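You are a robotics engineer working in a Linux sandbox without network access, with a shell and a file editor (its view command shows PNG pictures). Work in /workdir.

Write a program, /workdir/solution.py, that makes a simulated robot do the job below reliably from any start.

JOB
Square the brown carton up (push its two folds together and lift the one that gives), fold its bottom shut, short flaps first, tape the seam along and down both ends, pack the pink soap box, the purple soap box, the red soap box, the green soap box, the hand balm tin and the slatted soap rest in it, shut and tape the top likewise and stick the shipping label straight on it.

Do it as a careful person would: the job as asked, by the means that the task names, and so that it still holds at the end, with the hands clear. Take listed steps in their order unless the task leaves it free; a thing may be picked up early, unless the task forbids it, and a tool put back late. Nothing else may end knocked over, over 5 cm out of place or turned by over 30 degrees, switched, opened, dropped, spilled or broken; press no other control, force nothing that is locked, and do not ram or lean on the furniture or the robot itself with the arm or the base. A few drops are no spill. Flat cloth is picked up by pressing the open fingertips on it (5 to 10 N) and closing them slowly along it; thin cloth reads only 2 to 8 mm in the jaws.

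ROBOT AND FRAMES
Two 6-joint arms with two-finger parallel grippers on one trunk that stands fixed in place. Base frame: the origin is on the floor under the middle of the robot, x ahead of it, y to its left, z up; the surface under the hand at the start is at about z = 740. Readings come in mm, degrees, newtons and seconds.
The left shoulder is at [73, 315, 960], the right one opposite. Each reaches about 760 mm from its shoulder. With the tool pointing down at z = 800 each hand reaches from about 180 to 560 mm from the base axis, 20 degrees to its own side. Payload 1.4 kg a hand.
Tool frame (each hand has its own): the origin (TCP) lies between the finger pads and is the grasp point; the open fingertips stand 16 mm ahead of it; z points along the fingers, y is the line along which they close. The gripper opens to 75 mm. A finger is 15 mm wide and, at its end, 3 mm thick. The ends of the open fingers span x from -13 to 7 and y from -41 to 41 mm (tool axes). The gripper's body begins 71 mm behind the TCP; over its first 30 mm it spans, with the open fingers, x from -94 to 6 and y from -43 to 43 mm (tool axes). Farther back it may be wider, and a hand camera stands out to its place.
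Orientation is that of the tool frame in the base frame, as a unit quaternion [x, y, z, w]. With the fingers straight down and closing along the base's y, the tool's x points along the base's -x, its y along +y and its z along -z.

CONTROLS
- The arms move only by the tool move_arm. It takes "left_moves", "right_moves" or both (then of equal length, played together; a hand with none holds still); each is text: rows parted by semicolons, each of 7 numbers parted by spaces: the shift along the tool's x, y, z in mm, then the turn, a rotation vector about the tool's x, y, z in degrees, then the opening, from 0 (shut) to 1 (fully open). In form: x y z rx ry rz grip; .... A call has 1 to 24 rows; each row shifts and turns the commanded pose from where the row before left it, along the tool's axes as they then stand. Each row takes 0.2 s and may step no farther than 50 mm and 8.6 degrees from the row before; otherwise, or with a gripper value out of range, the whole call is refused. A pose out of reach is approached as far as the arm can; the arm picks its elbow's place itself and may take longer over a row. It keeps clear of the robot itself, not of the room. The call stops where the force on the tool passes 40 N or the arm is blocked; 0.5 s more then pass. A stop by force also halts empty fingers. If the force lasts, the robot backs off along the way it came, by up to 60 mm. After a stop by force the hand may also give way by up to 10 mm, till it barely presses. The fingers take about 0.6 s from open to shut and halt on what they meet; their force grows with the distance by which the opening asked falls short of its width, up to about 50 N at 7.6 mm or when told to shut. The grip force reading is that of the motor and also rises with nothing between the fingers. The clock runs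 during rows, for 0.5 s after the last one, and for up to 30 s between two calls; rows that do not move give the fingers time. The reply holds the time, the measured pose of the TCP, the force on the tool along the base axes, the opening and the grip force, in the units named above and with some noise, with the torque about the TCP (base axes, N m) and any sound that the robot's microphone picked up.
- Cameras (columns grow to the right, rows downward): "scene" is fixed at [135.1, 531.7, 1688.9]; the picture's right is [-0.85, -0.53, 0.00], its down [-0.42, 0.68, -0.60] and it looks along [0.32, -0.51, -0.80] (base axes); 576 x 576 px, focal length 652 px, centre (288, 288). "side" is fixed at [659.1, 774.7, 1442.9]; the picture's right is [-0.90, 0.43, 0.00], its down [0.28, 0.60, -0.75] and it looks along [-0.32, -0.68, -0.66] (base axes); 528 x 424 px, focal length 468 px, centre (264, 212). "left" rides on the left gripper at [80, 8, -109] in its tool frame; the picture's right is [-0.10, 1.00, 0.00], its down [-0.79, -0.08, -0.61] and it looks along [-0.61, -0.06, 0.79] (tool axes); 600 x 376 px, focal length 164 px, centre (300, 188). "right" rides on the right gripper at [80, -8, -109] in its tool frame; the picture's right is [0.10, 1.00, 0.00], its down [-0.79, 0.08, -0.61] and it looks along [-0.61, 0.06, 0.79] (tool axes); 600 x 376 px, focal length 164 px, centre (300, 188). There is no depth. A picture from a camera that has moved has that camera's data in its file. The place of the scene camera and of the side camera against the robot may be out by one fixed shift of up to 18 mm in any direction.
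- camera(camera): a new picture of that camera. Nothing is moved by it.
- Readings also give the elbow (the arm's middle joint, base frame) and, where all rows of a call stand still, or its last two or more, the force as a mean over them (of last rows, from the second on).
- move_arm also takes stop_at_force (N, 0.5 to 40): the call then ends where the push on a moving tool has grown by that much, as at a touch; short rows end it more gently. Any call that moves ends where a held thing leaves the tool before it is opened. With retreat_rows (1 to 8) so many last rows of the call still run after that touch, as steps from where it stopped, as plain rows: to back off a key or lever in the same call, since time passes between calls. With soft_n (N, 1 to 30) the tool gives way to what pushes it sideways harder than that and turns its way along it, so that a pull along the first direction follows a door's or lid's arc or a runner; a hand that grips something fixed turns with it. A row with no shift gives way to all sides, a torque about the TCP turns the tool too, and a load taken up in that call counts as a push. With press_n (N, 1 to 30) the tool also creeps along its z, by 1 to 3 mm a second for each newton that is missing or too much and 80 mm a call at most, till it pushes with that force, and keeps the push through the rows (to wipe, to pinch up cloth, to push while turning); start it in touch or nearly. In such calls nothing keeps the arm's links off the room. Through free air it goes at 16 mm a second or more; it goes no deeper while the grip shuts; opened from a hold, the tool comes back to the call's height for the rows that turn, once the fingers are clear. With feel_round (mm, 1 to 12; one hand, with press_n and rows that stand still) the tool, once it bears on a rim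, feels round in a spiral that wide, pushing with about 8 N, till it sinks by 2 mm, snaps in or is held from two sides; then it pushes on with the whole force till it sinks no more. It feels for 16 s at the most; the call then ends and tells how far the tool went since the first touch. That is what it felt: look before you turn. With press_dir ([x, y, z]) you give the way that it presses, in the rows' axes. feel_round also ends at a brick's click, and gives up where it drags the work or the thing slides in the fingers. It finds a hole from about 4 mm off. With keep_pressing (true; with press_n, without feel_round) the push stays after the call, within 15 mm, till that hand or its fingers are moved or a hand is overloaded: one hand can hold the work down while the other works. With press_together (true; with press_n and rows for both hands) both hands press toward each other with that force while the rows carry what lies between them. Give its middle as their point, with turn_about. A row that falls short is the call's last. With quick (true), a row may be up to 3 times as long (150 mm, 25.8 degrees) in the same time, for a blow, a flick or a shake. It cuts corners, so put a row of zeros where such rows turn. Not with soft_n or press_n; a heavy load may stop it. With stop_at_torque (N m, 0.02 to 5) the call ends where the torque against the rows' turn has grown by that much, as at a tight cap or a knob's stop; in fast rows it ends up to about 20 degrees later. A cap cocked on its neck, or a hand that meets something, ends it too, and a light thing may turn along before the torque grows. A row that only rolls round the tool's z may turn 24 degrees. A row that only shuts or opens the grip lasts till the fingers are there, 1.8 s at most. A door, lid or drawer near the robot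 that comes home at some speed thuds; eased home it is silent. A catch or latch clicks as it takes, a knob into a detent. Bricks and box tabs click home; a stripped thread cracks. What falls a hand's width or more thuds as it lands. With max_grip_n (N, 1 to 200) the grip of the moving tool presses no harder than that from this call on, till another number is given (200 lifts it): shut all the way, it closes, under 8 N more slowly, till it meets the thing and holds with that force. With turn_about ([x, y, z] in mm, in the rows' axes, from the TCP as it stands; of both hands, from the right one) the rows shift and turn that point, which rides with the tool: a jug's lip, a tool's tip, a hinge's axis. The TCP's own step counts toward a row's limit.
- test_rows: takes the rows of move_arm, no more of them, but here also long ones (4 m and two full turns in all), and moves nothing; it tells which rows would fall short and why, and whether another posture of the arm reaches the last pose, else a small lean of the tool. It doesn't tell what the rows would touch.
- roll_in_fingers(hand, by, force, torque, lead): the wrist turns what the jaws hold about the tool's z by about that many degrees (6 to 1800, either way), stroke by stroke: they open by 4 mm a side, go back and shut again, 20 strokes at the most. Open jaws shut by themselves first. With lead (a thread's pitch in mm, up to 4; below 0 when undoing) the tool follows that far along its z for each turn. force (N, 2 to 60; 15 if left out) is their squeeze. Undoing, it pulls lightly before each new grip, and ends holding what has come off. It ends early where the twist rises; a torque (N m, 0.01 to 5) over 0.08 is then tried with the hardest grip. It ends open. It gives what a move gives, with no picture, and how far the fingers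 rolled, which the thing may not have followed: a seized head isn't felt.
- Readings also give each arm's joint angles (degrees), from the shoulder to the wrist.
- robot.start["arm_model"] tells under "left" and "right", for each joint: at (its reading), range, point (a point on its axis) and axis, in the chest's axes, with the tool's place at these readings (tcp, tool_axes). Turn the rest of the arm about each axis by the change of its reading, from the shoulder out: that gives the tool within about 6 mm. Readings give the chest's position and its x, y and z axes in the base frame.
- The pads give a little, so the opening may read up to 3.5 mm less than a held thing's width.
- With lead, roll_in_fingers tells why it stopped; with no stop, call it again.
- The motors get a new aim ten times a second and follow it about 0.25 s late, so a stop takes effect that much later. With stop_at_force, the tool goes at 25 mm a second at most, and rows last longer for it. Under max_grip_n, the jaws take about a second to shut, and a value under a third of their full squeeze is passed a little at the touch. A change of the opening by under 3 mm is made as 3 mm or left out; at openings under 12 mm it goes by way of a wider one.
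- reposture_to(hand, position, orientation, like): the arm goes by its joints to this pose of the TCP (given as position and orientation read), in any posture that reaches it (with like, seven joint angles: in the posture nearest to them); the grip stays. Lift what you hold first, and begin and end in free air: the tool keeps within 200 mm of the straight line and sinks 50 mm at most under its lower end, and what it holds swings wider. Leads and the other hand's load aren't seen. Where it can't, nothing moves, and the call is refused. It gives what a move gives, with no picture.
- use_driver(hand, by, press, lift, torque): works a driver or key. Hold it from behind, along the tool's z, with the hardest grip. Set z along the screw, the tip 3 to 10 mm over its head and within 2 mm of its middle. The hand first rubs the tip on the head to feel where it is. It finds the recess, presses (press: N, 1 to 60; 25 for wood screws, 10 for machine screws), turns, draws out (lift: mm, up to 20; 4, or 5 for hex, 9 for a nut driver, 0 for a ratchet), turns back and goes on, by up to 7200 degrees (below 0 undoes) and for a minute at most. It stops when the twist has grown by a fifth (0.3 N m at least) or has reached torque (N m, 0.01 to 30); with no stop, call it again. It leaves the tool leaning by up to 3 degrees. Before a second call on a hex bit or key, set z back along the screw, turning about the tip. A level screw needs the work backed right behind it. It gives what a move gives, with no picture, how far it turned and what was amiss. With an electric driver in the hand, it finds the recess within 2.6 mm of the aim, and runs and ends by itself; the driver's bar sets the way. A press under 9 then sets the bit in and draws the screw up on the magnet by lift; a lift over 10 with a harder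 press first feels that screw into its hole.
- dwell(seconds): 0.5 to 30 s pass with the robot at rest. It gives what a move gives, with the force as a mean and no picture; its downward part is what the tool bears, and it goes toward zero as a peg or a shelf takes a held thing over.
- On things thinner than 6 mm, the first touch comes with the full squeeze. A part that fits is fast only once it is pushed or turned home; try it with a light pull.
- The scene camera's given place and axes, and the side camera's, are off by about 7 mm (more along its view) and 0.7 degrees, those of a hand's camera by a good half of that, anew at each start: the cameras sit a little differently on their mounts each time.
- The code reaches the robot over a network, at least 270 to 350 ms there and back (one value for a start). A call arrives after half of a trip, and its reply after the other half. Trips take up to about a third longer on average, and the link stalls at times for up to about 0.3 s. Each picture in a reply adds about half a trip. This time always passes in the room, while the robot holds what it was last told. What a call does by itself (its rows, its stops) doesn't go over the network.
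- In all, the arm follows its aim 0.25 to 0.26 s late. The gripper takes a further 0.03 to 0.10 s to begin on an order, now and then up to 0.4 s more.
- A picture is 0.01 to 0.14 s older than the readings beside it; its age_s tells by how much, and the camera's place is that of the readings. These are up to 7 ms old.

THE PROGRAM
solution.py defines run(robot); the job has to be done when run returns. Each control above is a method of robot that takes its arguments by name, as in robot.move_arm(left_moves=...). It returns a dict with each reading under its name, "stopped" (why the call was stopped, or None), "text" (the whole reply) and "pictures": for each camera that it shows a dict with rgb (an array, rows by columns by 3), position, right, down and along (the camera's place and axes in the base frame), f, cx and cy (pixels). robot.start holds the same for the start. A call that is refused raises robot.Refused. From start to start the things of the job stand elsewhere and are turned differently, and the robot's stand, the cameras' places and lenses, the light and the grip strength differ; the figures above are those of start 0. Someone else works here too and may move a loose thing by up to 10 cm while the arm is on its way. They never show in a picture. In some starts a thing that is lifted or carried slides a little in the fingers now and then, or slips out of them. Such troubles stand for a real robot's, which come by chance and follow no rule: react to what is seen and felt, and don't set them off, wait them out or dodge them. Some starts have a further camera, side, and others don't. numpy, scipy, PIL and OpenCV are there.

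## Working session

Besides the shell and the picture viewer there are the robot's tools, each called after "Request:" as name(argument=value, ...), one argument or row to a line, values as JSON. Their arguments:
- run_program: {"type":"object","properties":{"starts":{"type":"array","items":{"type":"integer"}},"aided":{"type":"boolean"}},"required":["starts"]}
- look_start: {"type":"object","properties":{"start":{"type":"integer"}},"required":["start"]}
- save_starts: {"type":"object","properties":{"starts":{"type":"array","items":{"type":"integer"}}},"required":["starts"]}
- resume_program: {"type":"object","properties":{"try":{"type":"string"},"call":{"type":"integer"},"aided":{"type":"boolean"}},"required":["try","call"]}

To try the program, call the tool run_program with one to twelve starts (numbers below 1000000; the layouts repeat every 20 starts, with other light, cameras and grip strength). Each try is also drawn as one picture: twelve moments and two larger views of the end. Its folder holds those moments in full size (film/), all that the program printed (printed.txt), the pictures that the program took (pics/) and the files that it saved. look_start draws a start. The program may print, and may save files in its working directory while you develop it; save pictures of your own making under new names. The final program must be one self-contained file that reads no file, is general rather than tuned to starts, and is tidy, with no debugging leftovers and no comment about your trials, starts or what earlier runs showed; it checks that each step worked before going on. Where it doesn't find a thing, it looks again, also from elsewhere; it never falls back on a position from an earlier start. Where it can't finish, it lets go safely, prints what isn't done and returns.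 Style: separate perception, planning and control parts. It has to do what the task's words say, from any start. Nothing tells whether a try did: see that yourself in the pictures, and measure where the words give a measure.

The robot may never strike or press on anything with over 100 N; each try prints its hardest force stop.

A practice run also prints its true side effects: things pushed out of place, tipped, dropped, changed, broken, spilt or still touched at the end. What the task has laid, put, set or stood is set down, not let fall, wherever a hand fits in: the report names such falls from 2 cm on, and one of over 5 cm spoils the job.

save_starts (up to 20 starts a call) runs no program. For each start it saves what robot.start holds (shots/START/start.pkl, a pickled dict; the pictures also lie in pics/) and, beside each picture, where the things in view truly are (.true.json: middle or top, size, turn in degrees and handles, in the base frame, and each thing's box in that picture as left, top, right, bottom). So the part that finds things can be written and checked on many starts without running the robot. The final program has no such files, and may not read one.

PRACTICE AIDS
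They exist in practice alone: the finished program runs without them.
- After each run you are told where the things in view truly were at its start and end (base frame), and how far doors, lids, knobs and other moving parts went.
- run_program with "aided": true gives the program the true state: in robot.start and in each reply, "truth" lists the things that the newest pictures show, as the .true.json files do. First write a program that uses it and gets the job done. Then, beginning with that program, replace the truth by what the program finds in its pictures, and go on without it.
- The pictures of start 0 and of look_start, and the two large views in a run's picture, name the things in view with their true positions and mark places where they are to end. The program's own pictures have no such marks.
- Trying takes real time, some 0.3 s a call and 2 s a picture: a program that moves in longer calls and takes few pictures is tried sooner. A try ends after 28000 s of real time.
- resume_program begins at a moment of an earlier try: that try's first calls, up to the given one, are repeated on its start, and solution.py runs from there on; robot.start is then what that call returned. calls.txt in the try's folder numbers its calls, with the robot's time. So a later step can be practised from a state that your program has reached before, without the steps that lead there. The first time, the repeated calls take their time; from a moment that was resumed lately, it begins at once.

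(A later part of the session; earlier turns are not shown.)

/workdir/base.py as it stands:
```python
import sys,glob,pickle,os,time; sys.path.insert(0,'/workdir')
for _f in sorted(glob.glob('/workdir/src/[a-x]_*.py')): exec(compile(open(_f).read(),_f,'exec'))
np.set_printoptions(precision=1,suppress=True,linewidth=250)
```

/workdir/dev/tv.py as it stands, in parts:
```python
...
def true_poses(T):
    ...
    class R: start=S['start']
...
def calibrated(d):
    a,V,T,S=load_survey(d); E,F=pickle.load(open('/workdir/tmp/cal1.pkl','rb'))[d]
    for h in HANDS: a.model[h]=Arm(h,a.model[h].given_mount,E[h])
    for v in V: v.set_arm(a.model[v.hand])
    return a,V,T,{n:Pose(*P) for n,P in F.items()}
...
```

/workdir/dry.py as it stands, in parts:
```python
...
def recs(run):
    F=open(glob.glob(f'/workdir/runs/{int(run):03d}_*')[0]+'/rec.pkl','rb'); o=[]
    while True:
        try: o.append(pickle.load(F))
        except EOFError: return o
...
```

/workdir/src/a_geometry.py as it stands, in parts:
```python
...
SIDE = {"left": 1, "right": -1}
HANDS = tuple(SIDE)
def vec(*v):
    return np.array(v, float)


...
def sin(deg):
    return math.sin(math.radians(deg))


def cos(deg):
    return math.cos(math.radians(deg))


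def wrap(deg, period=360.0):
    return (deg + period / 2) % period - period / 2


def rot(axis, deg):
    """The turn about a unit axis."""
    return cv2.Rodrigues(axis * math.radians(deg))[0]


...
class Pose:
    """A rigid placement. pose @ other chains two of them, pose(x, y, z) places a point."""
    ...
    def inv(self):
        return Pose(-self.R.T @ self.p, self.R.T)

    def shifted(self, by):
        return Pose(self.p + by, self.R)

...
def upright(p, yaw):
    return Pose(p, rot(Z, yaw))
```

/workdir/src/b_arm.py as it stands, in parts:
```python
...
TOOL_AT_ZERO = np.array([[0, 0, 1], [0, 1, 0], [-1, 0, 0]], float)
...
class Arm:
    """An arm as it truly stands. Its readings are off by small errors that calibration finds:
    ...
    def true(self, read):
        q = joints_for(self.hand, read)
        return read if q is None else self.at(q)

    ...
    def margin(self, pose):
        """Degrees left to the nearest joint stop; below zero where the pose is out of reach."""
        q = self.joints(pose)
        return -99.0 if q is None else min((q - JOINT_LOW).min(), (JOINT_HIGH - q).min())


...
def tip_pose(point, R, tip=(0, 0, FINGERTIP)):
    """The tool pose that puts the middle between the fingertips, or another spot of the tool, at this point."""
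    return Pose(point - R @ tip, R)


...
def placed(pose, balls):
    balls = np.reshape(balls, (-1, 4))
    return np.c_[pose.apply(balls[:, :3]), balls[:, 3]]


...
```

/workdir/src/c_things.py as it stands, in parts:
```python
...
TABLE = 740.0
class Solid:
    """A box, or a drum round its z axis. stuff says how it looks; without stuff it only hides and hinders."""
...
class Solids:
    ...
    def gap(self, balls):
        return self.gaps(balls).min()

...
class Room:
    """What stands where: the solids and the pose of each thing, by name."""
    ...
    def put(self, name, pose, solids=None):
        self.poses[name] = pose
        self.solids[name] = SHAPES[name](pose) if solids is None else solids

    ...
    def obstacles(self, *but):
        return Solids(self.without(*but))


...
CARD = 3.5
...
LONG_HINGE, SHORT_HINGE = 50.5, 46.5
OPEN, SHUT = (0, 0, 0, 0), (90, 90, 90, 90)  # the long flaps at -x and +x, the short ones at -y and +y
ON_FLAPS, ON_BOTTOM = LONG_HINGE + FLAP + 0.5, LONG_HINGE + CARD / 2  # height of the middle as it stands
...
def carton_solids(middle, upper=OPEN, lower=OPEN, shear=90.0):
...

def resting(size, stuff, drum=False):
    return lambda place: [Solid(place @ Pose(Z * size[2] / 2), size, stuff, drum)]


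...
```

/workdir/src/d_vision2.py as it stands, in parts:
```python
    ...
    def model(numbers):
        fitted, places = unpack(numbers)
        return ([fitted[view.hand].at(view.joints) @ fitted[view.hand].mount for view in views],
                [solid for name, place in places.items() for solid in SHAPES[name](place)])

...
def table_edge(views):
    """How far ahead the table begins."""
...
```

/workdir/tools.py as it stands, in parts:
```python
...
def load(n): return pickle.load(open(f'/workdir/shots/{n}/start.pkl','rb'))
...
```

```bash
cd /workdir; cat > dev/replay.py <<'EOF'
# true-frame replay of old start-3 runs
exec(open('/workdir/dev/tv.py').read())
from dry import recs
_a,_V,T3,F3=calibrated('runs/063_start3')
GAUGE=F3['carton'].p-T3['carton'].p
def rp(r,h): return _a.model[h].true(Pose(r[h+'_position'],Rotation.from_quat(r[h+'_orientation']).as_matrix())).shifted(-GAUGE)
def ra(r,h): return _a.model[h].true(Pose(*r['aim'][h])).shifted(-GAUGE)
def tr(h,P): return _a.model[h].true(P).shifted(-GAUGE)
EOF
cat > tmp/r1.py <<'EOF'
exec(open('/workdir/dev/replay.py').read())
print(GAUGE,T3['carton'].p,T3['carton'].yaw,{h:_a.model[h].offsets for h in HANDS})
C=T3['carton'].inv()
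for r in recs(14):
    if 'aim' not in r: print(r.keys()); break
    o=[]
    for h,off in(('left',(0,0,16)),('right',(0,-25,16))):
        P=C@rp(r,h); A=C@ra(r,h); o.append(f"{P(*off)} aim {A(*off)} z{P.R[:2,2]*57}")
    print(r['n'],*o)
EOF
python3 tmp/r1.py; ./lg 14 | grep carton | cut -c1-150
```

```text
[-2.6  0.2  0. ] [388.  60. 740.] 2.0 {'left': array([ 0. ,  0.6, -0. ,  1.1, -0.4,  3.3]), 'right': array([ 0.2,  0.6,  0.1,  2.7, -0.7, -1.3])}
1 [  1.8 121.2  13. ] aim [  2.4 120.6  12. ] z[ -1. -15.] [   3.1 -284.6   14.3] aim [  -0.2 -284.    13.8] z[-2.3 16.4]
2 [  1.8 120.9  -2.4] aim [  2.3 120.6 -13. ] z[ -1.2 -15.2] [   2.1 -284.8   14.2] aim [  -0.2 -284.    13.8] z[-2.4 16.4]
3 [  1.8 120.8  -2.3] aim [  1.8 120.9  -2.4] z[ -1.2 -15.2] [   2.  -284.7   -1.2] aim [  -0.2 -284.   -11.2] z[-2.5 16.5]
4 [  2.2 120.9   0.1] aim [  2.3 120.6   0.6] z[ -1.2 -15.2] [   0.9 -284.1    2.6] aim [  -0.2 -284.     3.8] z[-2.4 16.5]
5 [  3.7 106.5   1.2] aim [  2.4 105.9   0.6] z[ -1.  -14.6] [  -1.1 -286.2    5. ] aim [  -0.2 -286.9    3.8] z[-2.8 16.8]
6 [  3.3 102.5   0.7] aim [  2.6 100.9   0.1] z[ -0.8 -28.1] [  -1.5 -282.     4.8] aim [  -0.2 -282.1    3.8] z[-2.8 16.6]
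7 [ 2.8 96.2  2.8] aim [ 3.9 78.2 12.3] z[ -0.9 -29.3] [  -0.5 -273.8    6.4] aim [   0.6 -249.7    9.8] z[-2.7 17.9]
9 [ 3.1 92.9  4.5] aim [ 4.4 56.  26.4] z[ -1.2 -29.5] [  -1.6 -270.6    6.3] aim [   0.8 -220.2   19.1] z[-2.9 17.8]
11 [ 4.3 90.8  4. ] aim [ 4.1 39.5 39.1] z[ -1.1 -29.4] [  -2.2 -268.2    6.7] aim [   0.6 -197.7   28.8] z[-2.6 17.7]
13 [ 4.2 90.6  3.8] aim [ 4.1 39.5 39.1] z[ -1.2 -29.3] [  -2.4 -268.1   20.9] aim [   0.2 -197.3   44.6] z[-2.7 17.5]
15 [ 4.1 89.7  3.6] aim [ 4.1 39.5 39.1] z[ -1.1 -29.4] [  -3.2 -267.1   37.2] aim [  -0.3 -196.8   60.5] z[-2.8 17.6]
17 [ 4.8 96.1  1.2] aim [ 4.  77.2 12.3] z[ -1.  -28.7] [  -2.5 -265.5   56.2] aim [   1.  -239.9   60.4] z[-3.1 16.8]
19 [ 4.2 99.9  0.3] aim [ 3.4 88.9  5.9] z[ -0.9 -28.2] [  -2.  -259.1   77.8] aim [   0.9 -242.5   80.1] z[-2.8 15.7]
21 [  3.4 103.1  -2.1] aim [ 3.1 93.7  3.6] z[ -0.9 -27.5] [  -2.2 -237.3  107.6] aim [   1.1 -223.7  108.8] z[-2.7 14.8]
23 [  3.4 103.   -1.9] aim [ 3.1 93.7  3.6] z[ -0.9 -27.5] [  -1.6 -206.1  131.3] aim [   1.8 -191.6  130.9] z[-2.5 14.8]
25 [  2.5 105.1   6.4] aim [ 2.9 96.6 13.4] z[ -0.8 -27.2] [  -1.9 -206.1  129.7] aim [   1.4 -194.5  128.4] z[-2.8 14.7]
27 [ 1.7 63.4  5. ] aim [ 3.3 47.7 13.1] z[ -0.9 -25.7] [  -4.7 -229.9  141.1] aim [   1.  -218.4  140.4] z[-3.3 14.4]
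29 [ 1.2 16.4  3.9] aim [ 3.8 -1.4 12.9] z[ -1. -25.] [  -6.4 -253.   151.6] aim [   0.6 -240.6  147.8] z[-3.6 14.5]
31 [ 1.3 16.4  3.9] aim [ 3.8 -1.4 12.9] z[ -1.2 -24.9] [  -6.1 -226.4  156.9] aim [   2.8 -211.1  146.1] z[-3.3 13.7]
33 [  2.3 148.5 117.4] aim [  2.5 150.7 117. ] z[ -1.1 -19.9] [  -6.2 -223.2  157.7] aim [   2.8 -211.1  146.1] z[-3.4 14.6]
35 [  2.5 148.5 117.3] aim [  2.5 150.7 117. ] z[ -1.1 -19.9] [  -3.4 -164.6  155.4] aim [   2.1 -182.   140.1] z[-2.6 19.9]
37 [  2.5 148.5 117.4] aim [  2.5 150.7 117. ] z[ -1.1 -19.9] [   2.2 -130.3  129.6] aim [   2.4 -144.9  123.4] z[-2.1 18.5]
39 [  2.6 148.5 117.5] aim [  2.5 150.7 117. ] z[ -1.1 -19.9] [   1.7 -126.2  111.6] aim [   2.6 -122.9  107. ] z[-1.9 14.4]
41 [  2.6 148.6 117.5] aim [  2.5 150.7 117. ] z[ -1.  -19.8] [  -0.9 -124.6  103.8] aim [   2.8 -104.    87. ] z[-2.1 10.6]
43 [  2.7 148.5 117.6] aim [  2.5 150.7 117. ] z[ -1.  -19.8] [   0.9 -219.3  208.9] aim [   0.5 -219.5  209.1] z[-2.2 16.1]
45 [  2.7 148.6 117.7] aim [  2.5 150.7 117. ] z[ -1.  -19.8] [   1.3 -219.2  209.1] aim [   0.5 -219.5  209.1] z[-2.  16.1]
 [8] carton BBF=0 BTF=0 BW=178 FTF=0 LBF=0 LTF=0 LW=2
 [10] carton BBF=0 BTF=0 BW=178 FTF=0 LBF=0 LTF=0 LW=2
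 [12] carton BBF=0 BTF=0 BW=178 FTF=0 LBF=0 LTF=0 LW=2
 [14] carton BBF=0 BTF=0 BW=173 LBF=0 LTF=0 LW=7 RBF=0
 [16] carton BBF=0 BTF=0 BW=167 LBF=0 LTF=0 LW=13 RBF=0 RTF=0
 [18] carton s20 BBF=0 BTF=0 BW=160 LBF=0 LTF=0 LW=20 RBF=0 RTF=0
 [20] carton s30 BBF=0 BTF=0 BW=159 LBF=0 LTF=0 LW=21 RBF=0 RTF=0
 [22] carton s45 BBF=0 BTF=0 BW=144 LBF=0 LTF=0 LW=36 RBF=0 RTF=0
 [24] carton s60 BBF=0 BTF=0 BW=126 LBF=0 LTF=0 LW=54 RBF=0 RTF=0
 [26] carton t60 BBF=0 BTF=0 BW=125 LBF=0 LTF=0 LW=55 RBF=0 RTF=0
 [28] carton t70 BBF=0 BTF=0 BW=118 LBF=0 LTF=0 LW=62 RBF=0 RTF=0
 [30] carton t80 BBF=0 BTF=0 BW=109 LBF=0 LTF=0 LW=71 RBF=0 RTF=0
 [32] carton t92 BBF=0 BTF=0 BW=98 LBF=0 LTF=0 LW=82 RBF=0 RW=82
 [34] carton w BBF=0 BTF=0 BW=99 LW=81 RBF=0 RTF=0 RW=81
 [36] carton v105 BBF=0 BTF=0 BW=76 LBF=0 LW=104 RBF=0 RTF=0 RW=104
 [38] carton v120 BBF=0 BTF=0 BW=51 LBF=0 LW=129 RBF=0 RTF=0 RW=129
 [40] carton v130 BBF=0 BTF=0 BW=45 LBF=0 LW=135 RBF=0 RTF=0 RW=135
 [42] carton v140 BBF=0 BTF=0 BW=45 LBF=0 LW=135 RBF=0 RTF=0 RW=135
 [44] carton e0 pose=([389.0, -54.0, 742.0], -90.0, 0) BBF=0 BTF=0 BW=93 LW=87 RTF=0 RW=87
 [46] carton e1 pose=([389.0, -54.0, 742.0], -90.0, 0) BBF=0 BTF=0 BW=93 LW=87 RTF=0 RW=87
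```

```bash
cd /workdir; cat > tmp/r1.py <<'EOF'
exec(open('/workdir/dev/replay.py').read())
for r in recs(24):
    P=rp(r,'right'); A=ra(r,'right'); print(r['n'],P(0,0,16),'aim',A(0,0,16),'y',P.R[:,1]*57,'z',P.R[:,2]*57,r['right_gripper_width'],round(_a.model['right'].margin(A)))
EOF
python3 tmp/r1.py; ./lg 24 | grep carton | cut -c1-150
cat > tmp/lay.py <<'EOF'
exec(open('/workdir/dev/tv.py').read())
L=pickle.load(open('tmp/layouts.pkl','rb'))
print(type(L)); k=list(L)[0] if isinstance(L,dict) else 0; print(k, type(L[k])); print(str(L[k])[:1500])
EOF
python3 tmp/lay.py; cat dev/layouts.py | head -40; ls shots
```

```text
1 [ 329.3 -232.8  979.4] aim [ 329.9 -233.5  979.6] y [-1.8 57.  -0.9] z [ -3.1  -1.  -56.9] 49.9 6
3 [251.8 -83.  888.1] aim [254.9 -83.4 883. ] y [-26.2  -4.  -50.5] z [ 39.6  33.8 -23.2] 60.1 -1
4 [307.7 -81.2 882.4] aim [306.8 -81.8 880.5] y [-27.   -4.1 -50. ] z [ 39.2  33.7 -24. ] 60.1 2
6 [317.9 -73.3 909.9] aim [306.8 -81.8 880.5] y [-22.5  -0.8 -52.4] z [ 41.2  34.9 -18.2] 2.9 2
8 [343.1 -66.2 943.6] aim [335.2 -70.1 930.5] y [-35.5  -1.6 -44.6] z [ 35.4  33.6 -29.4] 2.9 23
10 [387.3 -47.9 991.8] aim [378.8 -51.8 982.2] y [-48.1  -1.9 -30.5] z [ 23.6  33.7 -39.4] 2.9 57
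12 [ 386.7  -22.  1030.7] aim [ 385.1  -21.8 1031.5] y [-57.   -1.3   0.8] z [ -1.4  32.5 -46.8] 2.6 16
14 [ 386.4  -22.1 1014.9] aim [ 385.2  -21.8 1016.5] y [-57.   -1.3   1.1] z [ -1.7  32.4 -46.9] 2.6 20
16 [ 406.8  -22.6 1007. ] aim [ 404.9  -21.5 1006.7] y [-57.   -1.1   0.8] z [ -1.3  32.5 -46.8] 2.6 20
18 [430.4 -21.8 986.4] aim [429.7 -21.2 986.9] y [-57.   -1.2   1.2] z [ -1.6  32.8 -46.6] 2.6 21
20 [454.8 -19.  961.9] aim [454.4 -20.9 960.1] y [-57.   -1.    1.6] z [ -1.9  33.5 -46.1] 2.6 23
22 [455.7 -18.3 961.6] aim [454.4 -20.9 960.1] y [-57.   -1.    1.4] z [ -1.7  33.3 -46.2] 39.6 23
24 [ 456.1  -58.1 1011.4] aim [ 453.9  -59.7 1010.7] y [-57.   -1.    1.5] z [ -1.8  33.3 -46.3] 39.6 8
 [2] carton a p=[388.7 -58.3 824. ] yaw=0.4 th=-0 roll=1 res=3 
 [7] carton t0 p=[389.4 -55.1 823.6] yaw=0.1 th=0 roll=1 res=2 BBF=-21 LW=89
 [9] carton t1 p=[396.5 -50.9 841.4] yaw=-0.8 th=10 roll=-1 res=1 BBF=-27 LW=89
 [11] carton t2 p=[399. -33.4 876.7] yaw=-0.1 th=32 roll=-2 res=1 BBF=-25
 [13] carton t3 p=[313.9 -5.9 941.4] yaw=-0.1 th=79 roll=-3 res=3 BBF=-12
 [15] carton u0 p=[312.6 -6.8 924.8] yaw=0.0 th=79 roll=-3 res=3 BBF=-12
 [17] carton u1 p=[333.7 -6.1 917. ] yaw=-0.2 th=79 roll=-3 res=3 BBF=-12
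 [19] carton u2 p=[357.1 -5.2 896.9] yaw=-0.3 th=79 roll=-3 res=3 BBF=-12
 [21] carton u3 p=[374.1 -1.2 881. ] yaw=-0.1 th=85 roll=-2 res=2 BBF=-6
 [23] carton u4 p=[373. -5. 871.2] yaw=-0.1 th=90 roll=0 res=3 BBF=-8 LW=87
 [25] carton u5 p=[373. -5. 871.2] yaw=-0.1 th=90 roll=0 res=3 BBF=-8 LW=87
<class 'dict'>
0 <class 'dict'>
{'brown carton': {'name': 'brown carton', 'centre': [391.0, 51.0, 742.0], 'size': [220.0, 101.0, 4.0], 'yaw': -97.0, 'tilt': 0, 'foot_top_z': [740.0, 743.0], 'box': [117, 190, 196, 217]}, 'pink soap box': {'name': 'pink soap box', 'centre': [347.0, 330.0, 766.0], 'size': [54.0, 82.0, 31.0], 'yaw': -83.0, 'tilt': 0, 'foot_top_z': [751.0, 782.0], 'box': [212, 168, 244, 198]}, 'brown carton inside': {'name': 'brown carton inside', 'top': [347.0, 57.0, 823.0], 'size': [208.0, 148.0], 'yaw': -97.0}, 'purple soap box': {'name': 'purple soap box', 'centre': [353.0, 240.0, 766.0], 'size': [54.0, 82.0, 31.0], 'yaw': -85.0, 'tilt': 0, 'foot_top_z': [751.0, 782.0], 'box': [177, 175, 222, 210]}, 'red soap box': {'name': 'red soap box', 'centre': [459.0, 338.0, 766.0], 'size': [54.0, 82.0, 31.0], 'yaw': -87.0, 'tilt': 0, 'foot_top_z': [751.0, 782.0], 'box': [256, 203, 267, 232]}, 'green soap box': {'name': 'green soap box', 'centre': [466.0, 249.0, 766.0], 'size': [54.0, 82.0, 31.0], 'yaw': -89.0, 'tilt': 0, 'foot_top_z': [751.0, 782.0]}, 'hand balm tin': {'name': 'hand balm tin', 'centre': [559.0, 348.0, 763.0], 'size': [49.0, 49.0, 24.0], 'yaw': -86.0, 'tilt': 0, 'foot_top_z': [751.0, 775.0], 'box': [257, 230, 274, 246]}, 'slatted soap rest': {'name': 'slatted soap rest', 'centre': [582.0, 257.0, 760.0], 'size': [90.0, 52.0, 19.0], 'yaw': 4.0, 'tilt': 0, 'foot_top_z': [751.0, 770.0]}, 'shipping label': {'name': 'shipping label', 'centre': [484.0, -468.0, 826.0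], 'size': [76.0, 114.0, 0.
exec(open('/workdir/dev/camsolve.py').read().split("if __name__")[0])
from tools import load,truth,ortho
ims=[]; L={}
for n in range(20):
    s=load(n); T=truth(n); lab=T['shipping label']; F=upright(lab['centre'],lab['yaw']+90)
    T.setdefault('packing tool board',dict(centre=[*F(-34.5,62.3,0)[:2],745],size=[250,320,11],yaw=lab['yaw']))
    if 'brown carton' not in T:
        t=T['brown carton inside']; T['brown carton']=dict(centre=upright(t['top'],t['yaw']+90)(44.5,0,0),yaw=t['yaw'])
    if 'order board' not in T:
        t=T['purple soap box']; T['order board']=dict(centre=[*upright(t['centre'],t['yaw']+89)(112,45,0)[:2],745],size=[170,330,11],yaw=t['yaw']-1)
    L[n]=T; B=truth_blocks(T); acc=np.zeros((420,720,3)); W=np.zeros((420,720,1))
    best=None
    for c in('scene','side'):
        p=dict(s['pictures'][c]); o=solve(p,B,np.zeros(p['rgb'].shape[:2],np.uint8),span=2.25)
        if o: cam=o[0]; p.update(position=cam.p,right=cam.R[:,0],down=cam.R[:,1],along=cam.R[:,2]); sc=o[1]*o[2]
        else: sc=0
        if not best or sc>best[0]: best=sc,p
    im=ortho(best[1],740,100,760,-600,500,.4); cv2.putText(im,str(n),(400,250),0,.7,(0,0,255),2); ims.append(im)
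    g=lambda k:f"{T[k]['centre'][0]:.0f},{T[k]['centre'][1]:.0f},{wrap(T[k]['yaw']+90,180):.0f}"
    print(n,'carton',g('brown carton'),'goods board',g('order board'),'tool board',g('packing tool board'))
pickle.dump(L,open('/workdir/tmp/layouts.pkl','wb')); grid(ims,4,'/workdir/tmp/a.png')
0
1
10
11
12
13
14
15
16
17
18
19
2
3
4
5
6
7
8
9
```

```bash
cd /workdir; cat > dev/offline.py <<'EOF'
exec(open('/workdir/dev/tv.py').read())
LAY=pickle.load(open('/workdir/tmp/layouts.pkl','rb'))
EDGE={n:145 if n in(6,7,14,16,17) else 195 if n in(2,4,5,9) else 295 if n==11 else 245 for n in range(20)}
MODEL={h:Arm(h,Pose((80,8*SIDE[h],-109),np.c_[(-.1*SIDE[h],.995,0),(-.788,-.079*SIDE[h],-.61),(-.607,-.061*SIDE[h],.792)])) for h in HANDS}
def room_of(n):
    P=true_poses(LAY[n]); room=Room()
    if 'gun' not in P: P['gun']=P['tool board']@Pose((-90,68,40))
    for k,p in P.items(): room.put(k,p)
    room.solids['sheets']=[Solid(Pose((EDGE[n]+405,0,TABLE),rot(Y,32))@Pose((50,0,160)),(100,1400,320))]
    return room
EOF
cat > tmp/r2.py <<'EOF'
exec(open('/workdir/dev/offline.py').read())
for n in range(20):
    r=room_of(n); O=r.obstacles('table','carton','robot'); C=r.poses['carton']
    def rim(C): return placed(C,[(x,y,3,0) for x in np.linspace(-131,131,9) for y in (112,-272)]+[(x,y,3,0) for x in (-131,131) for y in np.linspace(-272,112,9)])
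    def tips(C): return placed(C,[(0,125,3,0),(0,-285,3,0)])
    s=f"{n} e{EDGE[n]} C={C.p[:2]} {wrap(C.yaw,180):.0f} rim {O.gap(rim(C)):.0f} tips {O.gap(tips(C)):.0f} |"
    for x in (330,370,410,450):
        b=max((min(O.gap(rim(D)),O.gap(tips(D))),y,a) for y in range(-60,200,5) for a in (-10,0,10) for D in [upright((x,y,740),a)])
        s+=f" x{x}: {b[0]:.0f} y{b[1]} a{b[2]}"
    print(s)
# tumble margins
for x in (330,360,390,420,450):
  for y in (-80,0):
    o=[]
    for h in HANDS:
      for p0 in (0,10,20,28):
        best=max((min(MODEL[h].margin(P@Pose((0,0,-d))) for d in (0,55)),g,py,f) for g in (20,30,40,50,60) for py in (-30,0,30) for f in (1,-1) for P in [tip_pose(vec(x-50.5-42*cos(p0),y+py,740+83.5+81.7+42*sin(p0)),rot(Y,p0)@rot(Z,-SIDE[h]*g)@rot(X,f*90)@TOOL_AT_ZERO)])
        o.append(f"{h[0]}{p0}:{best[0]:.0f}(g{best[1]},{best[2]},{best[3]})")
    print(x,y,*o)
EOF
python3 tmp/r2.py
```

```text
0 e245 C=[391.  51.] -7 rim 23 tips 17 | x330: 23 y50 a10 x370: 21 y55 a0 x410: 24 y50 a0 x450: 27 y55 a0
1 e245 C=[395.  35.] 3 rim 25 tips 29 | x330: 28 y40 a-10 x370: 27 y30 a10 x410: 23 y40 a0 x450: 21 y45 a0
2 e195 C=[372.  50.] 0 rim 18 tips 28 | x330: 27 y45 a0 x370: 23 y45 a0 x410: 21 y45 a0 x450: 15 y40 a0
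3 e245 C=[388.5  59.6] 2 rim 21 tips 15 | x330: 23 y40 a10 x370: 26 y45 a10 x410: 27 y50 a0 x450: 28 y50 a0
4 e195 C=[372. 150.] 0 rim 21 tips 27 | x330: 27 y170 a-10 x370: 22 y145 a0 x410: 18 y160 a-10 x450: 16 y150 a0
5 e195 C=[372. 100.] 0 rim 26 tips 13 | x330: 25 y100 a0 x370: 23 y90 a0 x410: 24 y90 a-10 x450: 19 y95 a0
6 e145 C=[316.  65.] 3 rim 24 tips 52 | x330: 34 y55 a0 x370: 31 y65 a-10 x410: 9 y75 a0 x450: -19 y195 a0
7 e145 C=[293.  27.] -7 rim 12 tips 53 | x330: 35 y50 a10 x370: 33 y50 a0 x410: 9 y80 a0 x450: -19 y195 a0
8 e245 C=[394. -37.] 1 rim 12 tips 25 | x330: 50 y-10 a10 x370: 44 y-5 a10 x410: 39 y5 a10 x450: 36 y10 a0
9 e195 C=[363.  51.] 1 rim 22 tips 32 | x330: 30 y50 a10 x370: 23 y55 a0 x410: 23 y60 a0 x450: 19 y65 a0
10 e245 C=[406.  22.] 0 rim 19 tips 21 | x330: 31 y25 a0 x370: 29 y25 a10 x410: 29 y30 a10 x450: 30 y35 a0
11 e295 C=[448. 121.] -11 rim 29 tips 30 | x330: 65 y95 a0 x370: 57 y100 a-10 x410: 49 y105 a0 x450: 45 y105 a0
12 e245 C=[400.  53.] 3 rim 12 tips 29 | x330: 33 y60 a-10 x370: 28 y40 a0 x410: 24 y50 a-10 x450: 23 y45 a0
13 e245 C=[399.  60.] -5 rim 10 tips 18 | x330: 43 y20 a10 x370: 35 y35 a10 x410: 36 y40 a10 x450: 34 y40 a0
14 e145 C=[303.   6.] -3 rim 15 tips 7 | x330: 20 y-10 a0 x370: 20 y-5 a0 x410: 9 y15 a0 x450: -19 y195 a0
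15 e245 C=[405.  62.] 1 rim 12 tips 34 | x330: 31 y70 a-10 x370: 27 y65 a-10 x410: 23 y60 a-10 x450: 21 y50 a0
16 e145 C=[315.  25.] -3 rim 33 tips 34 | x330: 38 y40 a-10 x370: 32 y35 a-10 x410: 9 y35 a0 x450: -19 y195 a0
17 e145 C=[288.  27.] -6 rim 2 tips -3 | x330: 24 y55 a0 x370: 21 y55 a0 x410: 9 y70 a0 x450: -19 y195 a0
18 e245 C=[391.  17.] 1 rim 18 tips 29 | x330: 69 y65 a0 x370: 64 y70 a0 x410: 61 y65 a0 x450: 58 y65 a0
19 e245 C=[389.  21.] 8 rim -2 tips 8 | x330: 21 y40 a10 x370: 19 y40 a0 x410: 22 y40 a0 x450: 21 y50 a0
330 -80 l0:6(g20,-30,1) l10:22(g30,-30,1) l20:30(g40,-30,1) l28:36(g30,-30,1) r0:-25(g20,30,-1) r10:9(g20,30,-1) r20:19(g20,30,-1) r28:25(g20,30,-1)
330 0 l0:-7(g20,-30,1) l10:19(g30,-30,1) l20:25(g30,-30,1) l28:31(g30,-30,1) r0:-7(g20,30,-1) r10:19(g30,30,-1) r20:25(g30,30,-1) r28:31(g30,30,-1)
360 -80 l0:5(g20,-30,1) l10:27(g30,-30,1) l20:33(g30,-30,1) l28:40(g30,-30,1) r0:-29(g20,30,-1) r10:13(g20,30,-1) r20:19(g20,30,-1) r28:24(g20,30,-1)
360 0 l0:-10(g20,-30,1) l10:16(g30,-30,1) l20:24(g20,-30,1) l28:32(g20,0,1) r0:-10(g20,30,-1) r10:16(g30,30,-1) r20:24(g20,30,-1) r28:32(g20,0,-1)
390 -80 l0:4(g20,-30,1) l10:26(g30,-30,1) l20:38(g30,-30,1) l28:44(g30,-30,1) r0:-31(g20,30,-1) r10:10(g20,30,-1) r20:18(g20,30,-1) r28:25(g20,30,-1)
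390 0 l0:-11(g20,-30,1) l10:21(g20,0,1) l20:29(g20,-30,1) l28:36(g20,-30,1) r0:-11(g20,30,-1) r10:21(g20,0,-1) r20:29(g20,30,-1) r28:36(g20,30,-1)
420 -80 l0:4(g20,-30,1) l10:26(g20,30,1) l20:41(g30,-30,1) l28:47(g30,-30,1) r0:-31(g20,30,-1) r10:9(g20,30,-1) r20:16(g20,30,-1) r28:24(g20,30,-1)
420 0 l0:-11(g20,-30,1) l10:24(g20,-30,1) l20:33(g20,-30,1) l28:41(g20,-30,1) r0:-11(g20,30,-1) r10:24(g20,30,-1) r20:33(g20,30,-1) r28:41(g20,30,-1)
450 -80 l0:4(g20,-30,1) l10:30(g20,0,1) l20:42(g30,-30,1) l28:48(g30,-30,1) r0:-30(g20,30,-1) r10:10(g20,30,-1) r20:17(g20,30,-1) r28:25(g20,30,-1)
450 0 l0:-11(g20,-30,1) l10:23(g20,-30,1) l20:34(g20,-30,1) l28:41(g20,-30,1) r0:-11(g20,30,-1) r10:23(g20,30,-1) r20:34(g20,30,-1) r28:41(g20,30,-1)
```

```bash
cd /workdir; cat > tmp/r1.py <<'EOF'
exec(open('/workdir/dev/replay.py').read())
def show(run,W,ns=None):
    print('run',run); last={}
    for r in recs(run):
        o=[]
        for h in HANDS:
            Rd=Pose(r[h+'_position'],Rotation.from_quat(r[h+'_orientation']).as_matrix()); P=rp(r,h); A=ra(r,h)
            if h in last and np.linalg.norm(A.p-last[h])<.5: continue
            last[h]=A.p; I=W.inv()
            o.append(f"{h[0]} {(I@P)(-3,0,16)} aim {(I@A)(-3,0,16)} d{I.R@(P(-3,0,16)-Rd(-3,0,16))}")
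        if o and (ns is None or r['n'] in ns): print(r['n'],*o)
W=upright((375.7,-2.5,740),-30.6)
show(53,W,range(4,16)); show(55,W); show(57,upright((426.9,-26.6,740),65.4),range(4,30))
EOF
python3 tmp/r1.py | sed 's/  */ /g; s/\[ /[/g'; (./lg 53 | head -14; ./lg 55; ./lg 56; ./lg 57 | head -18) | grep -v '^ *bar\|^ *L \|goal' | sed 's/p=.*res=[0-9]*//; s/ carton//' | tr '\n' ' ' | cut -c1-2600
```

```text
run 53
4 l [4.3 108.1 162.3] aim [1.2 105.6 163.1] d[1.1 0.7 -4. ] r [7.9 -118.2 157.6] aim [7.5 -115.9 158.9] d[7.4 -6.4 -5.1]
6 l [2.9 93.3 159.6] aim [-2. 88.1 159.5] d[1. 0.9 -4.2] r [7.7 -103.3 155.4] aim [7.3 -96.6 155.9] d[7.7 -6.5 -5.1]
8 l [2.3 76.8 150.5] aim [-3.9 70.4 149.9] d[1. 1.1 -4.1] r [5.8 -97.1 140.1] aim [7.4 -77.2 145.2] d[7.8 -6.5 -5.8]
10 l [0.5 58.8 137.1] aim [-5.1 55.1 135.3] d[1.2 1.4 -3.8] r [6.3 -74.1 121.2] aim [9.5 -48.4 131.4] d[7.9 -6.5 -7.2]
12 l [0.1 50.8 123.9] aim [-4.4 49.1 121.1] d[1.4 1.6 -3.4] r [10.1 -44.3 112.8] aim [10.7 -35.1 117.5] d[7.9 -5.7 -9.8]
14 l [0.2 44.2 109.9] aim [-3.5 46.1 103.8] d[1.4 1.7 -3.1] r [11.4 -35.3 103.5] aim [9.1 -39.7 99.3] d[8.1 -4.3 -12.2]
run 55
1 l [-5.2 39.7 105.4] aim [-8.8 42.2 100.3] d[0.4 1.9 -3.5] r [36.2 -34.7 103.3] aim [33.1 -39.2 99.6] d[7. -3.7 -12. ]
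3 l [-17.5 -53.6 106.1] aim [-18.7 -51.2 98.7] d[0.1 3.7 -4.6]
5 l [-20.3 -52.8 99.9] aim [-22.5 -48.6 90.8] d[0.4 3.5 -4.3]
7 r [31.1 -110.4 197.8] aim [31.3 -108. 200.2] d[5.2 -2.9 -11. ]
9 r [86.6 -73. 141. ] aim [85.9 -71.3 142.5] d[4.1 -3.6 -8.9]
12 r [74.5 -72.7 139.9] aim [75.7 -72.3 139.6] d[6.1 -4.6 -10.2]
14 r [65.9 -73.1 135.6] aim [66.8 -72.4 134.4] d[8.6 -4.8 -10.8]
16 r [59.3 -71.3 129. ] aim [59.2 -71.5 127.3] d[10.7 -3.8 -10.5]
18 l [-31.1 -26.1 201.8] aim [-30.9 -25.7 200.7] d[0.2 3. -4.2]
20 r [54.1 -68.6 123.4] aim [55. -70.4 121.5] d[11.8 -2.7 -10. ]
22 r [53.3 -68.1 120.2] aim [53.2 -69.7 118.3] d[12.1 -2. -9.8]
25 r [64.3 -68. 134.1] aim [64.1 -72.3 132.2] d[9.4 -4.4 -10.9]
27 r [34.3 -117.8 175.4] aim [34.3 -117.3 176.6] d[10.3 -4.6 -10.2]
run 57
4 l [65. -3.7 163.7] aim [65.3 -4. 162.2] d[2. -4. -4.3] r [-69.4 -4.8 160. ] aim [-68.6 -4.6 159.7] d[-5.5 -4.6 -6.7]
6 l [57.7 -4.4 158.4] aim [54. -4.2 155.8] d[2.2 -4. -4.2] r [-59.5 -5.2 153.6] aim [-55.9 -4.5 153.5] d[-5.5 -4.7 -7.1]
8 l [43.4 -4.5 147.8] aim [39.2 -3.9 146.2] d[2.2 -4.1 -4.1] r [-47.1 -4.8 145.2] aim [-41.8 -4.2 144.5] d[-5.3 -4.9 -8. ]
10 l [35.7 -4.7 138.2] aim [29.5 -3.9 136.6] d[2.2 -4.3 -3.9] r [-35.5 -4.9 133.1] aim [-31. -4.4 132.7] d[-4.9 -5. -9.2]
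12 l [30. -5. 128.8] aim [21.6 -3.8 126.7] d[2.2 -4.5 -3.7] r [-29.6 -5. 122.1] aim [-24.4 -4.7 121.9] d[-4.5 -5.2 -9.9]
14 l [21.5 -5.9 118.4] aim [15.1 -3.5 114.1] d[2.4 -4.5 -3.7] r [-23.1 -5.8 111.1] aim [-19.3 -4.9 110.2] d[-4.6 -5.3 -10. ]
16 l [19. -5.6 111.8] aim [14. -2.6 101.9] d[2.4 -4.5 -3.7] r [-20. -6.4 106.8] aim [-18. -4.6 99.1] d[-4.5 -5.4 -10.2]
19 l [87.1 -2.9 179.1] aim [89.2 -4.1 177.8] d[1.6 -4.1 -4. ] r [-92.2 -3.1 174.3] aim [-92.6 -4. 175.2] d[-5.1 -4.1 -6.6]
21 l [125.3 35. 238.8] aim [125.6 34.7 238.1] d[0.9 -4.3 -3.7]
22 r [-304.8 -64.5 109.6] aim [-305.6 -64.9 108.8] d[-0.7 -2.1 -1. ]
23 r [-306.1 -63.9 19.6] aim [-305.7 -64.9 18.9] d[-0.7 -2.1 -0.9]
25 r [-307.2 -64.2 129.5] aim [-312.3 -71.2 135.9] d[-0.6 -2.2 -0.9]
26 r [-164. -143. 268.] aim [-160.3 -145.5 279.7] d[5.7 -3.8 -8.8]
27 l [5.4 45.2 200.1] aim [6.6 44.5 197.4] d[6.6 -1.7 -5.7]
28 l [10.6 55.3 105.2] aim [15.7 76.3 85.6] d[6.9 -1.8 -5.3]
/workdir/runs/053_start3  [5]  BTF=1 LBF=90 LTF=10 LW=88 RBF=90 RTF=3  [7]  BTF=1 LBF=90 LTF=22 LW=88 RBF=90 RTF=14  [9]  BTF=1 LBF=90 LTF=38 LW=88 RBF=90 RTF=21  [11]  BTF=1 LTF=56 LW=88 RBF=90 RTF=59  [13]  BTF=1 LTF=71 LW=88 RBF=90 RTF=83  [15]  BTF=1 LTF=85 LW=88 RBF=90 RTF=92  [18] b0  BTF=1 FTF=-6 LTF=88 LW=88 RBF=90 RTF=93 /workdir/runs/055_start3  [2] b0  BTF=1 FBF=90 LTF=87 LW=88 RBF=90 RTF=92  [4] b1  BBF=90 BTF=1 FBF=90 LTF=76 RBF=90 RTF=92  [6] b1b  BBF=90 BTF=1 FBF=90 LTF=92 RBF=90 RTF=92  [8] b2  BBF=90 BTF=1 FBF=90 LTF=92 RBF=90 RTF=91  [13] t15  BBF=90 BTF=1 FBF=90 FTF=13 LTF=92 RBF=90 RTF=91  [15] t30  BBF=90 BTF=1 FBF=90 FTF=29 LTF=92 RBF=90 RTF=91  [17] t45  BBF=90 BTF=1 FBF=90 FTF=45 LTF=91 RBF=90 RTF=90  [19] u  BBF=90 BTF=1 FBF=90 FTF=45 LTF=88 RBF=90 RTF=85  [21] t55  BBF=90 FBF=90 FTF=55 LTF=89 RBF=90 RTF=86  [23] t60  BBF=90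 BTF=-7 FBF=90 FTF=60 LTF=89 RBF=90 RTF=87  [28] v  BBF=90 BTF=-1 FTF=31 LTF=88 LW=88 RBF=90 RTF=82 /workdir/runs/056_start3  route left trials 6 short 0 ends 14 18  [7] p  BBF=90 FBF=90 FTF=31 LTF=88 LW=88 RTF=82  [10] y  BBF=90 BTF=-1 FTF=30 LBF=90 LTF=88 LW=88 RTF=82  [12] t10  BBF=90 BTF=8 FTF=30 LBF=90 LTF=87 LW=88 RTF=82  [14] t20  BBF=90 BTF=17 FTF=25 LBF=90 LTF=85 LW=89 RTF=83  [16] t30  BBF=90 BTF=26 FTF=25 LBF=90 LTF=84 LW=90 RTF=84  [18] t40  BBF=90 BTF=37 FTF=26 LBF=90 LTF=86 LW=90 RTF=86  TEXT[19] ['stopped in row 3 (left hand): the force on the tool passed its limit at 48 N (the readings are from after the stop); the commanded pose is now the measured one']  [20] t55  BBF=90 BTF=42 FTF=26 LBF=90 LTF=86 LW=90 RTF=86  [25] v  BBF=90 BTF=22 FTF=26 LBF=90 LTF=84 LW=90 RTF=84 /workdir/runs/057_start3  route left trials 6 short 0 ends -6 26  [5]  BBF=90 BTF=22 FBF=90 FTF=26 LTF=84 RTF=84  [7]  BBF=90 BTF=26 FBF=90 FTF=27 LTF=84 RTF=84  [9]  BBF=90 BTF=40 FBF=90 FTF=45 LTF=87 RTF=87  [11]  BBF=90 BTF=56 FBF=90 FTF=57 LTF=88 RTF=88  [13]  BBF=90 BTF=73 FBF=90 FTF=72 LTF=89 RTF=89  [15]  BBF=90 BTF=88 FBF=90 FTF=85 LTF=90 RTF=90  [17]  BBF=90 BTF=90 FBF=90 FTF=90 LTF=90 RTF=90 [ 2.5 8.3 15.9] [ -8.1 -10.3 21.7]  [20] c  BBF=90 BTF=51 FBF=90 FTF=51 LTF=87 LW=90 RTF=87 
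```

```bash
cd /workdir; python3 - <<'EOF'
import re
s=open('src/c_things.py').read()
a=s.index("def resting(")
s=s[:a]+'''class Carton:
    """The standing carton: its place on the table, whether it stands on open flaps, and how its upper flaps lie."""

    def __init__(self, place, on_flaps, flaps=OPEN):
        self.place, self.on_flaps, self.flaps = place, on_flaps, tuple(flaps)
        self.middle = ON_FLAPS if on_flaps else ON_BOTTOM
        self.long_hinge, self.short_hinge = self.middle + LONG_HINGE, self.middle + SHORT_HINGE
        self.top = self.long_hinge + CARD / 2

    def at(self, place=None, flaps=None):
        return Carton(place or self.place, self.on_flaps, self.flaps if flaps is None else flaps)

    def solids(self):
        return carton_solids(self.place.shifted(Z * self.middle), self.flaps, OPEN if self.on_flaps else SHUT)


def resting(size, stuff):
    return lambda place: [Solid(place @ Pose(Z * size[2] / 2), size, stuff)]


# The gun's frame: origin in the handle, x toward the head, z along the roller's axle (up where it lies).
BOARD = 11.0
GUN_HALF, GUN_WEIGHT, GUN_MASS_CENTRE = 29.0, 4.8, vec(124, 10, 0)
ROLL, ROLL_RADIUS = vec(130, 25.5, 0), 53.0
ROLLER, ROLLER_RADIUS = vec(232, -31.5, 0), 14.0
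HANDLE_WIDTH = 24.0


def gun_solids(gun):
    return [Solid(gun @ Pose((6.5, 0, 0)), (127, HANDLE_WIDTH, 28), "red"),
            Solid(gun @ Pose(ROLL), (2 * ROLL_RADIUS, 2 * ROLL_RADIUS, 52), "tape", drum=True),
            Solid(gun @ Pose(ROLL + 26 * Z), (74, 74, 3), "red", drum=True),
            Solid(gun @ Pose((215, -24, 0)), (62, 44, 56))]


# The label's frame: origin in its middle, x along it, into the feeder.
LABEL_SIZE, FEEDER_HEIGHT = vec(114, 76, 0.3), 75.0


def feeder_solids(label):
    return [Solid(label, LABEL_SIZE, "white"),
            Solid(label @ Pose((30, 0, -FEEDER_HEIGHT / 2 - 0.5)), (110, 120, FEEDER_HEIGHT), "dark")]


# The goods, in the order of packing. Each one's frame lies under its middle, with x along it.
SOAP, TIN, REST = (82, 54, 31), (49, 49, 24), (90, 52, 19)
GOODS = {"pink soap box": SOAP, "purple soap box": SOAP, "red soap box": SOAP, "green soap box": SOAP,
         "hand balm tin": TIN, "slatted soap rest": REST}


def tin_solids(place):
    return [Solid(place @ Pose(Z * (TIN[2] - 1)), (45, 45, 2), "white", drum=True),
            Solid(place @ Pose(Z * (TIN[2] / 2 - 1)), (TIN[0], TIN[1], TIN[2] - 2), drum=True)]


def rest_solids(place):
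    return [Solid(place @ Pose((x, 0, REST[2] - 2.5)), (10, REST[1], 5), "slats") for x in range(-40, 41, 16)]


def sheet_solids(edge):
    """The bench is free this far from its edge; behind that, sheets of paper lean back."""
    return [Solid(Pose((edge + 405, 0, TABLE), rot(Y, 32)) @ Pose((50, 0, 160)), (100, 1400, 320))]


SHAPES = {name: resting(SOAP, name.split()[0]) for name in GOODS if "box" in name}
SHAPES.update({"hand balm tin": tin_solids, "slatted soap rest": rest_solids, "carton": lying_carton,
               "goods board": resting((330, 170, BOARD), "wood"), "tool board": resting((320, 250, BOARD), "wood"),
               "gun": gun_solids, "feeder": feeder_solids})


'''
open('src/c_things.py','w').write(s)
EOF
git mv 2>/dev/null; mv src/d_vision2.py src/e_find.py; mv src/e_plan.py src/f_plan.py; mv src/f_control.py src/h_arms.py
cat > tmp/t1.py <<'EOF'
exec(open('/workdir/dev/tv.py').read())
EDGE={n:145 if n in(6,7,14,16,17) else 195 if n in(2,4,5,9) else 295 if n==11 else 245 for n in range(20)}
for d in sorted(glob.glob('runs/063_*')):
    a,V,T,F=calibrated(d); n=int(d.split('start')[1])%20
    xs,p=table_edge(V); i=np.searchsorted(xs,EDGE[n]); print(d[9:],EDGE[n],np.round(p[i-12:i+12:2]*10).astype(int),np.round(p[::10]*10).astype(int))
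EOF
python3 tmp/t1.py
```

```text
start21 245 [1 1 1 1 3 8 8 8 8 8 7 6] [0 0 1 1 1 1 1 6 8 4 4 5 1 1 1]
start22 195 [2 2 2 2 3 7 8 8 8 8 8 8] [0 1 2 2 2 8 7 2 2 3 3 2 2 2 2]
start25 195 [2 2 2 2 3 6 8 8 8 8 8 8] [0 2 2 2 2 8 8 3 3 2 2 2 2 1 1]
start26 145 [1 1 1 1 3 2 1 2 2 2 2 2] [0 1 3 2 3 2 2 2 2 2 2 2 2 2 2]
start29 195 [2 2 2 2 2 5 8 8 8 8 8 8] [0 1 1 2 2 8 8 2 2 2 1 1 1 1 1]
start3 245 [1 1 1 1 4 8 8 8 6 4 4 4] [0 0 1 1 1 1 1 7 4 4 3 2 1 1 1]
start31 295 [2 1 1 2 3 6 7 7 7 6 6 6] [0 0 0 0 0 0 0 1 0 1 7 6 4 4 3]
start34 145 [1 2 1 1 2 3 1 1 1 1 1 1] [0 1 3 1 3 3 1 1 1 1 1 1 1 1 1]
start36 145 [1 2 2 2 3 2 1 1 1 1 1 1] [1 1 2 1 2 2 2 1 1 2 2 2 2 2 2]
start37 145 [0 1 1 1 2 2 1 1 1 1 1 1] [0 1 2 1 1 1 1 1 1 1 1 1 1 1 1]
start4 195 [1 2 2 2 2 7 9 8 8 8 8 8] [0 1 1 1 2 8 8 4 2 2 2 2 2 2 2]
start7 145 [1 1 1 1 2 2 1 1 1 1 1 1] [0 0 3 1 2 2 1 2 2 2 2 2 2 2 2]
```

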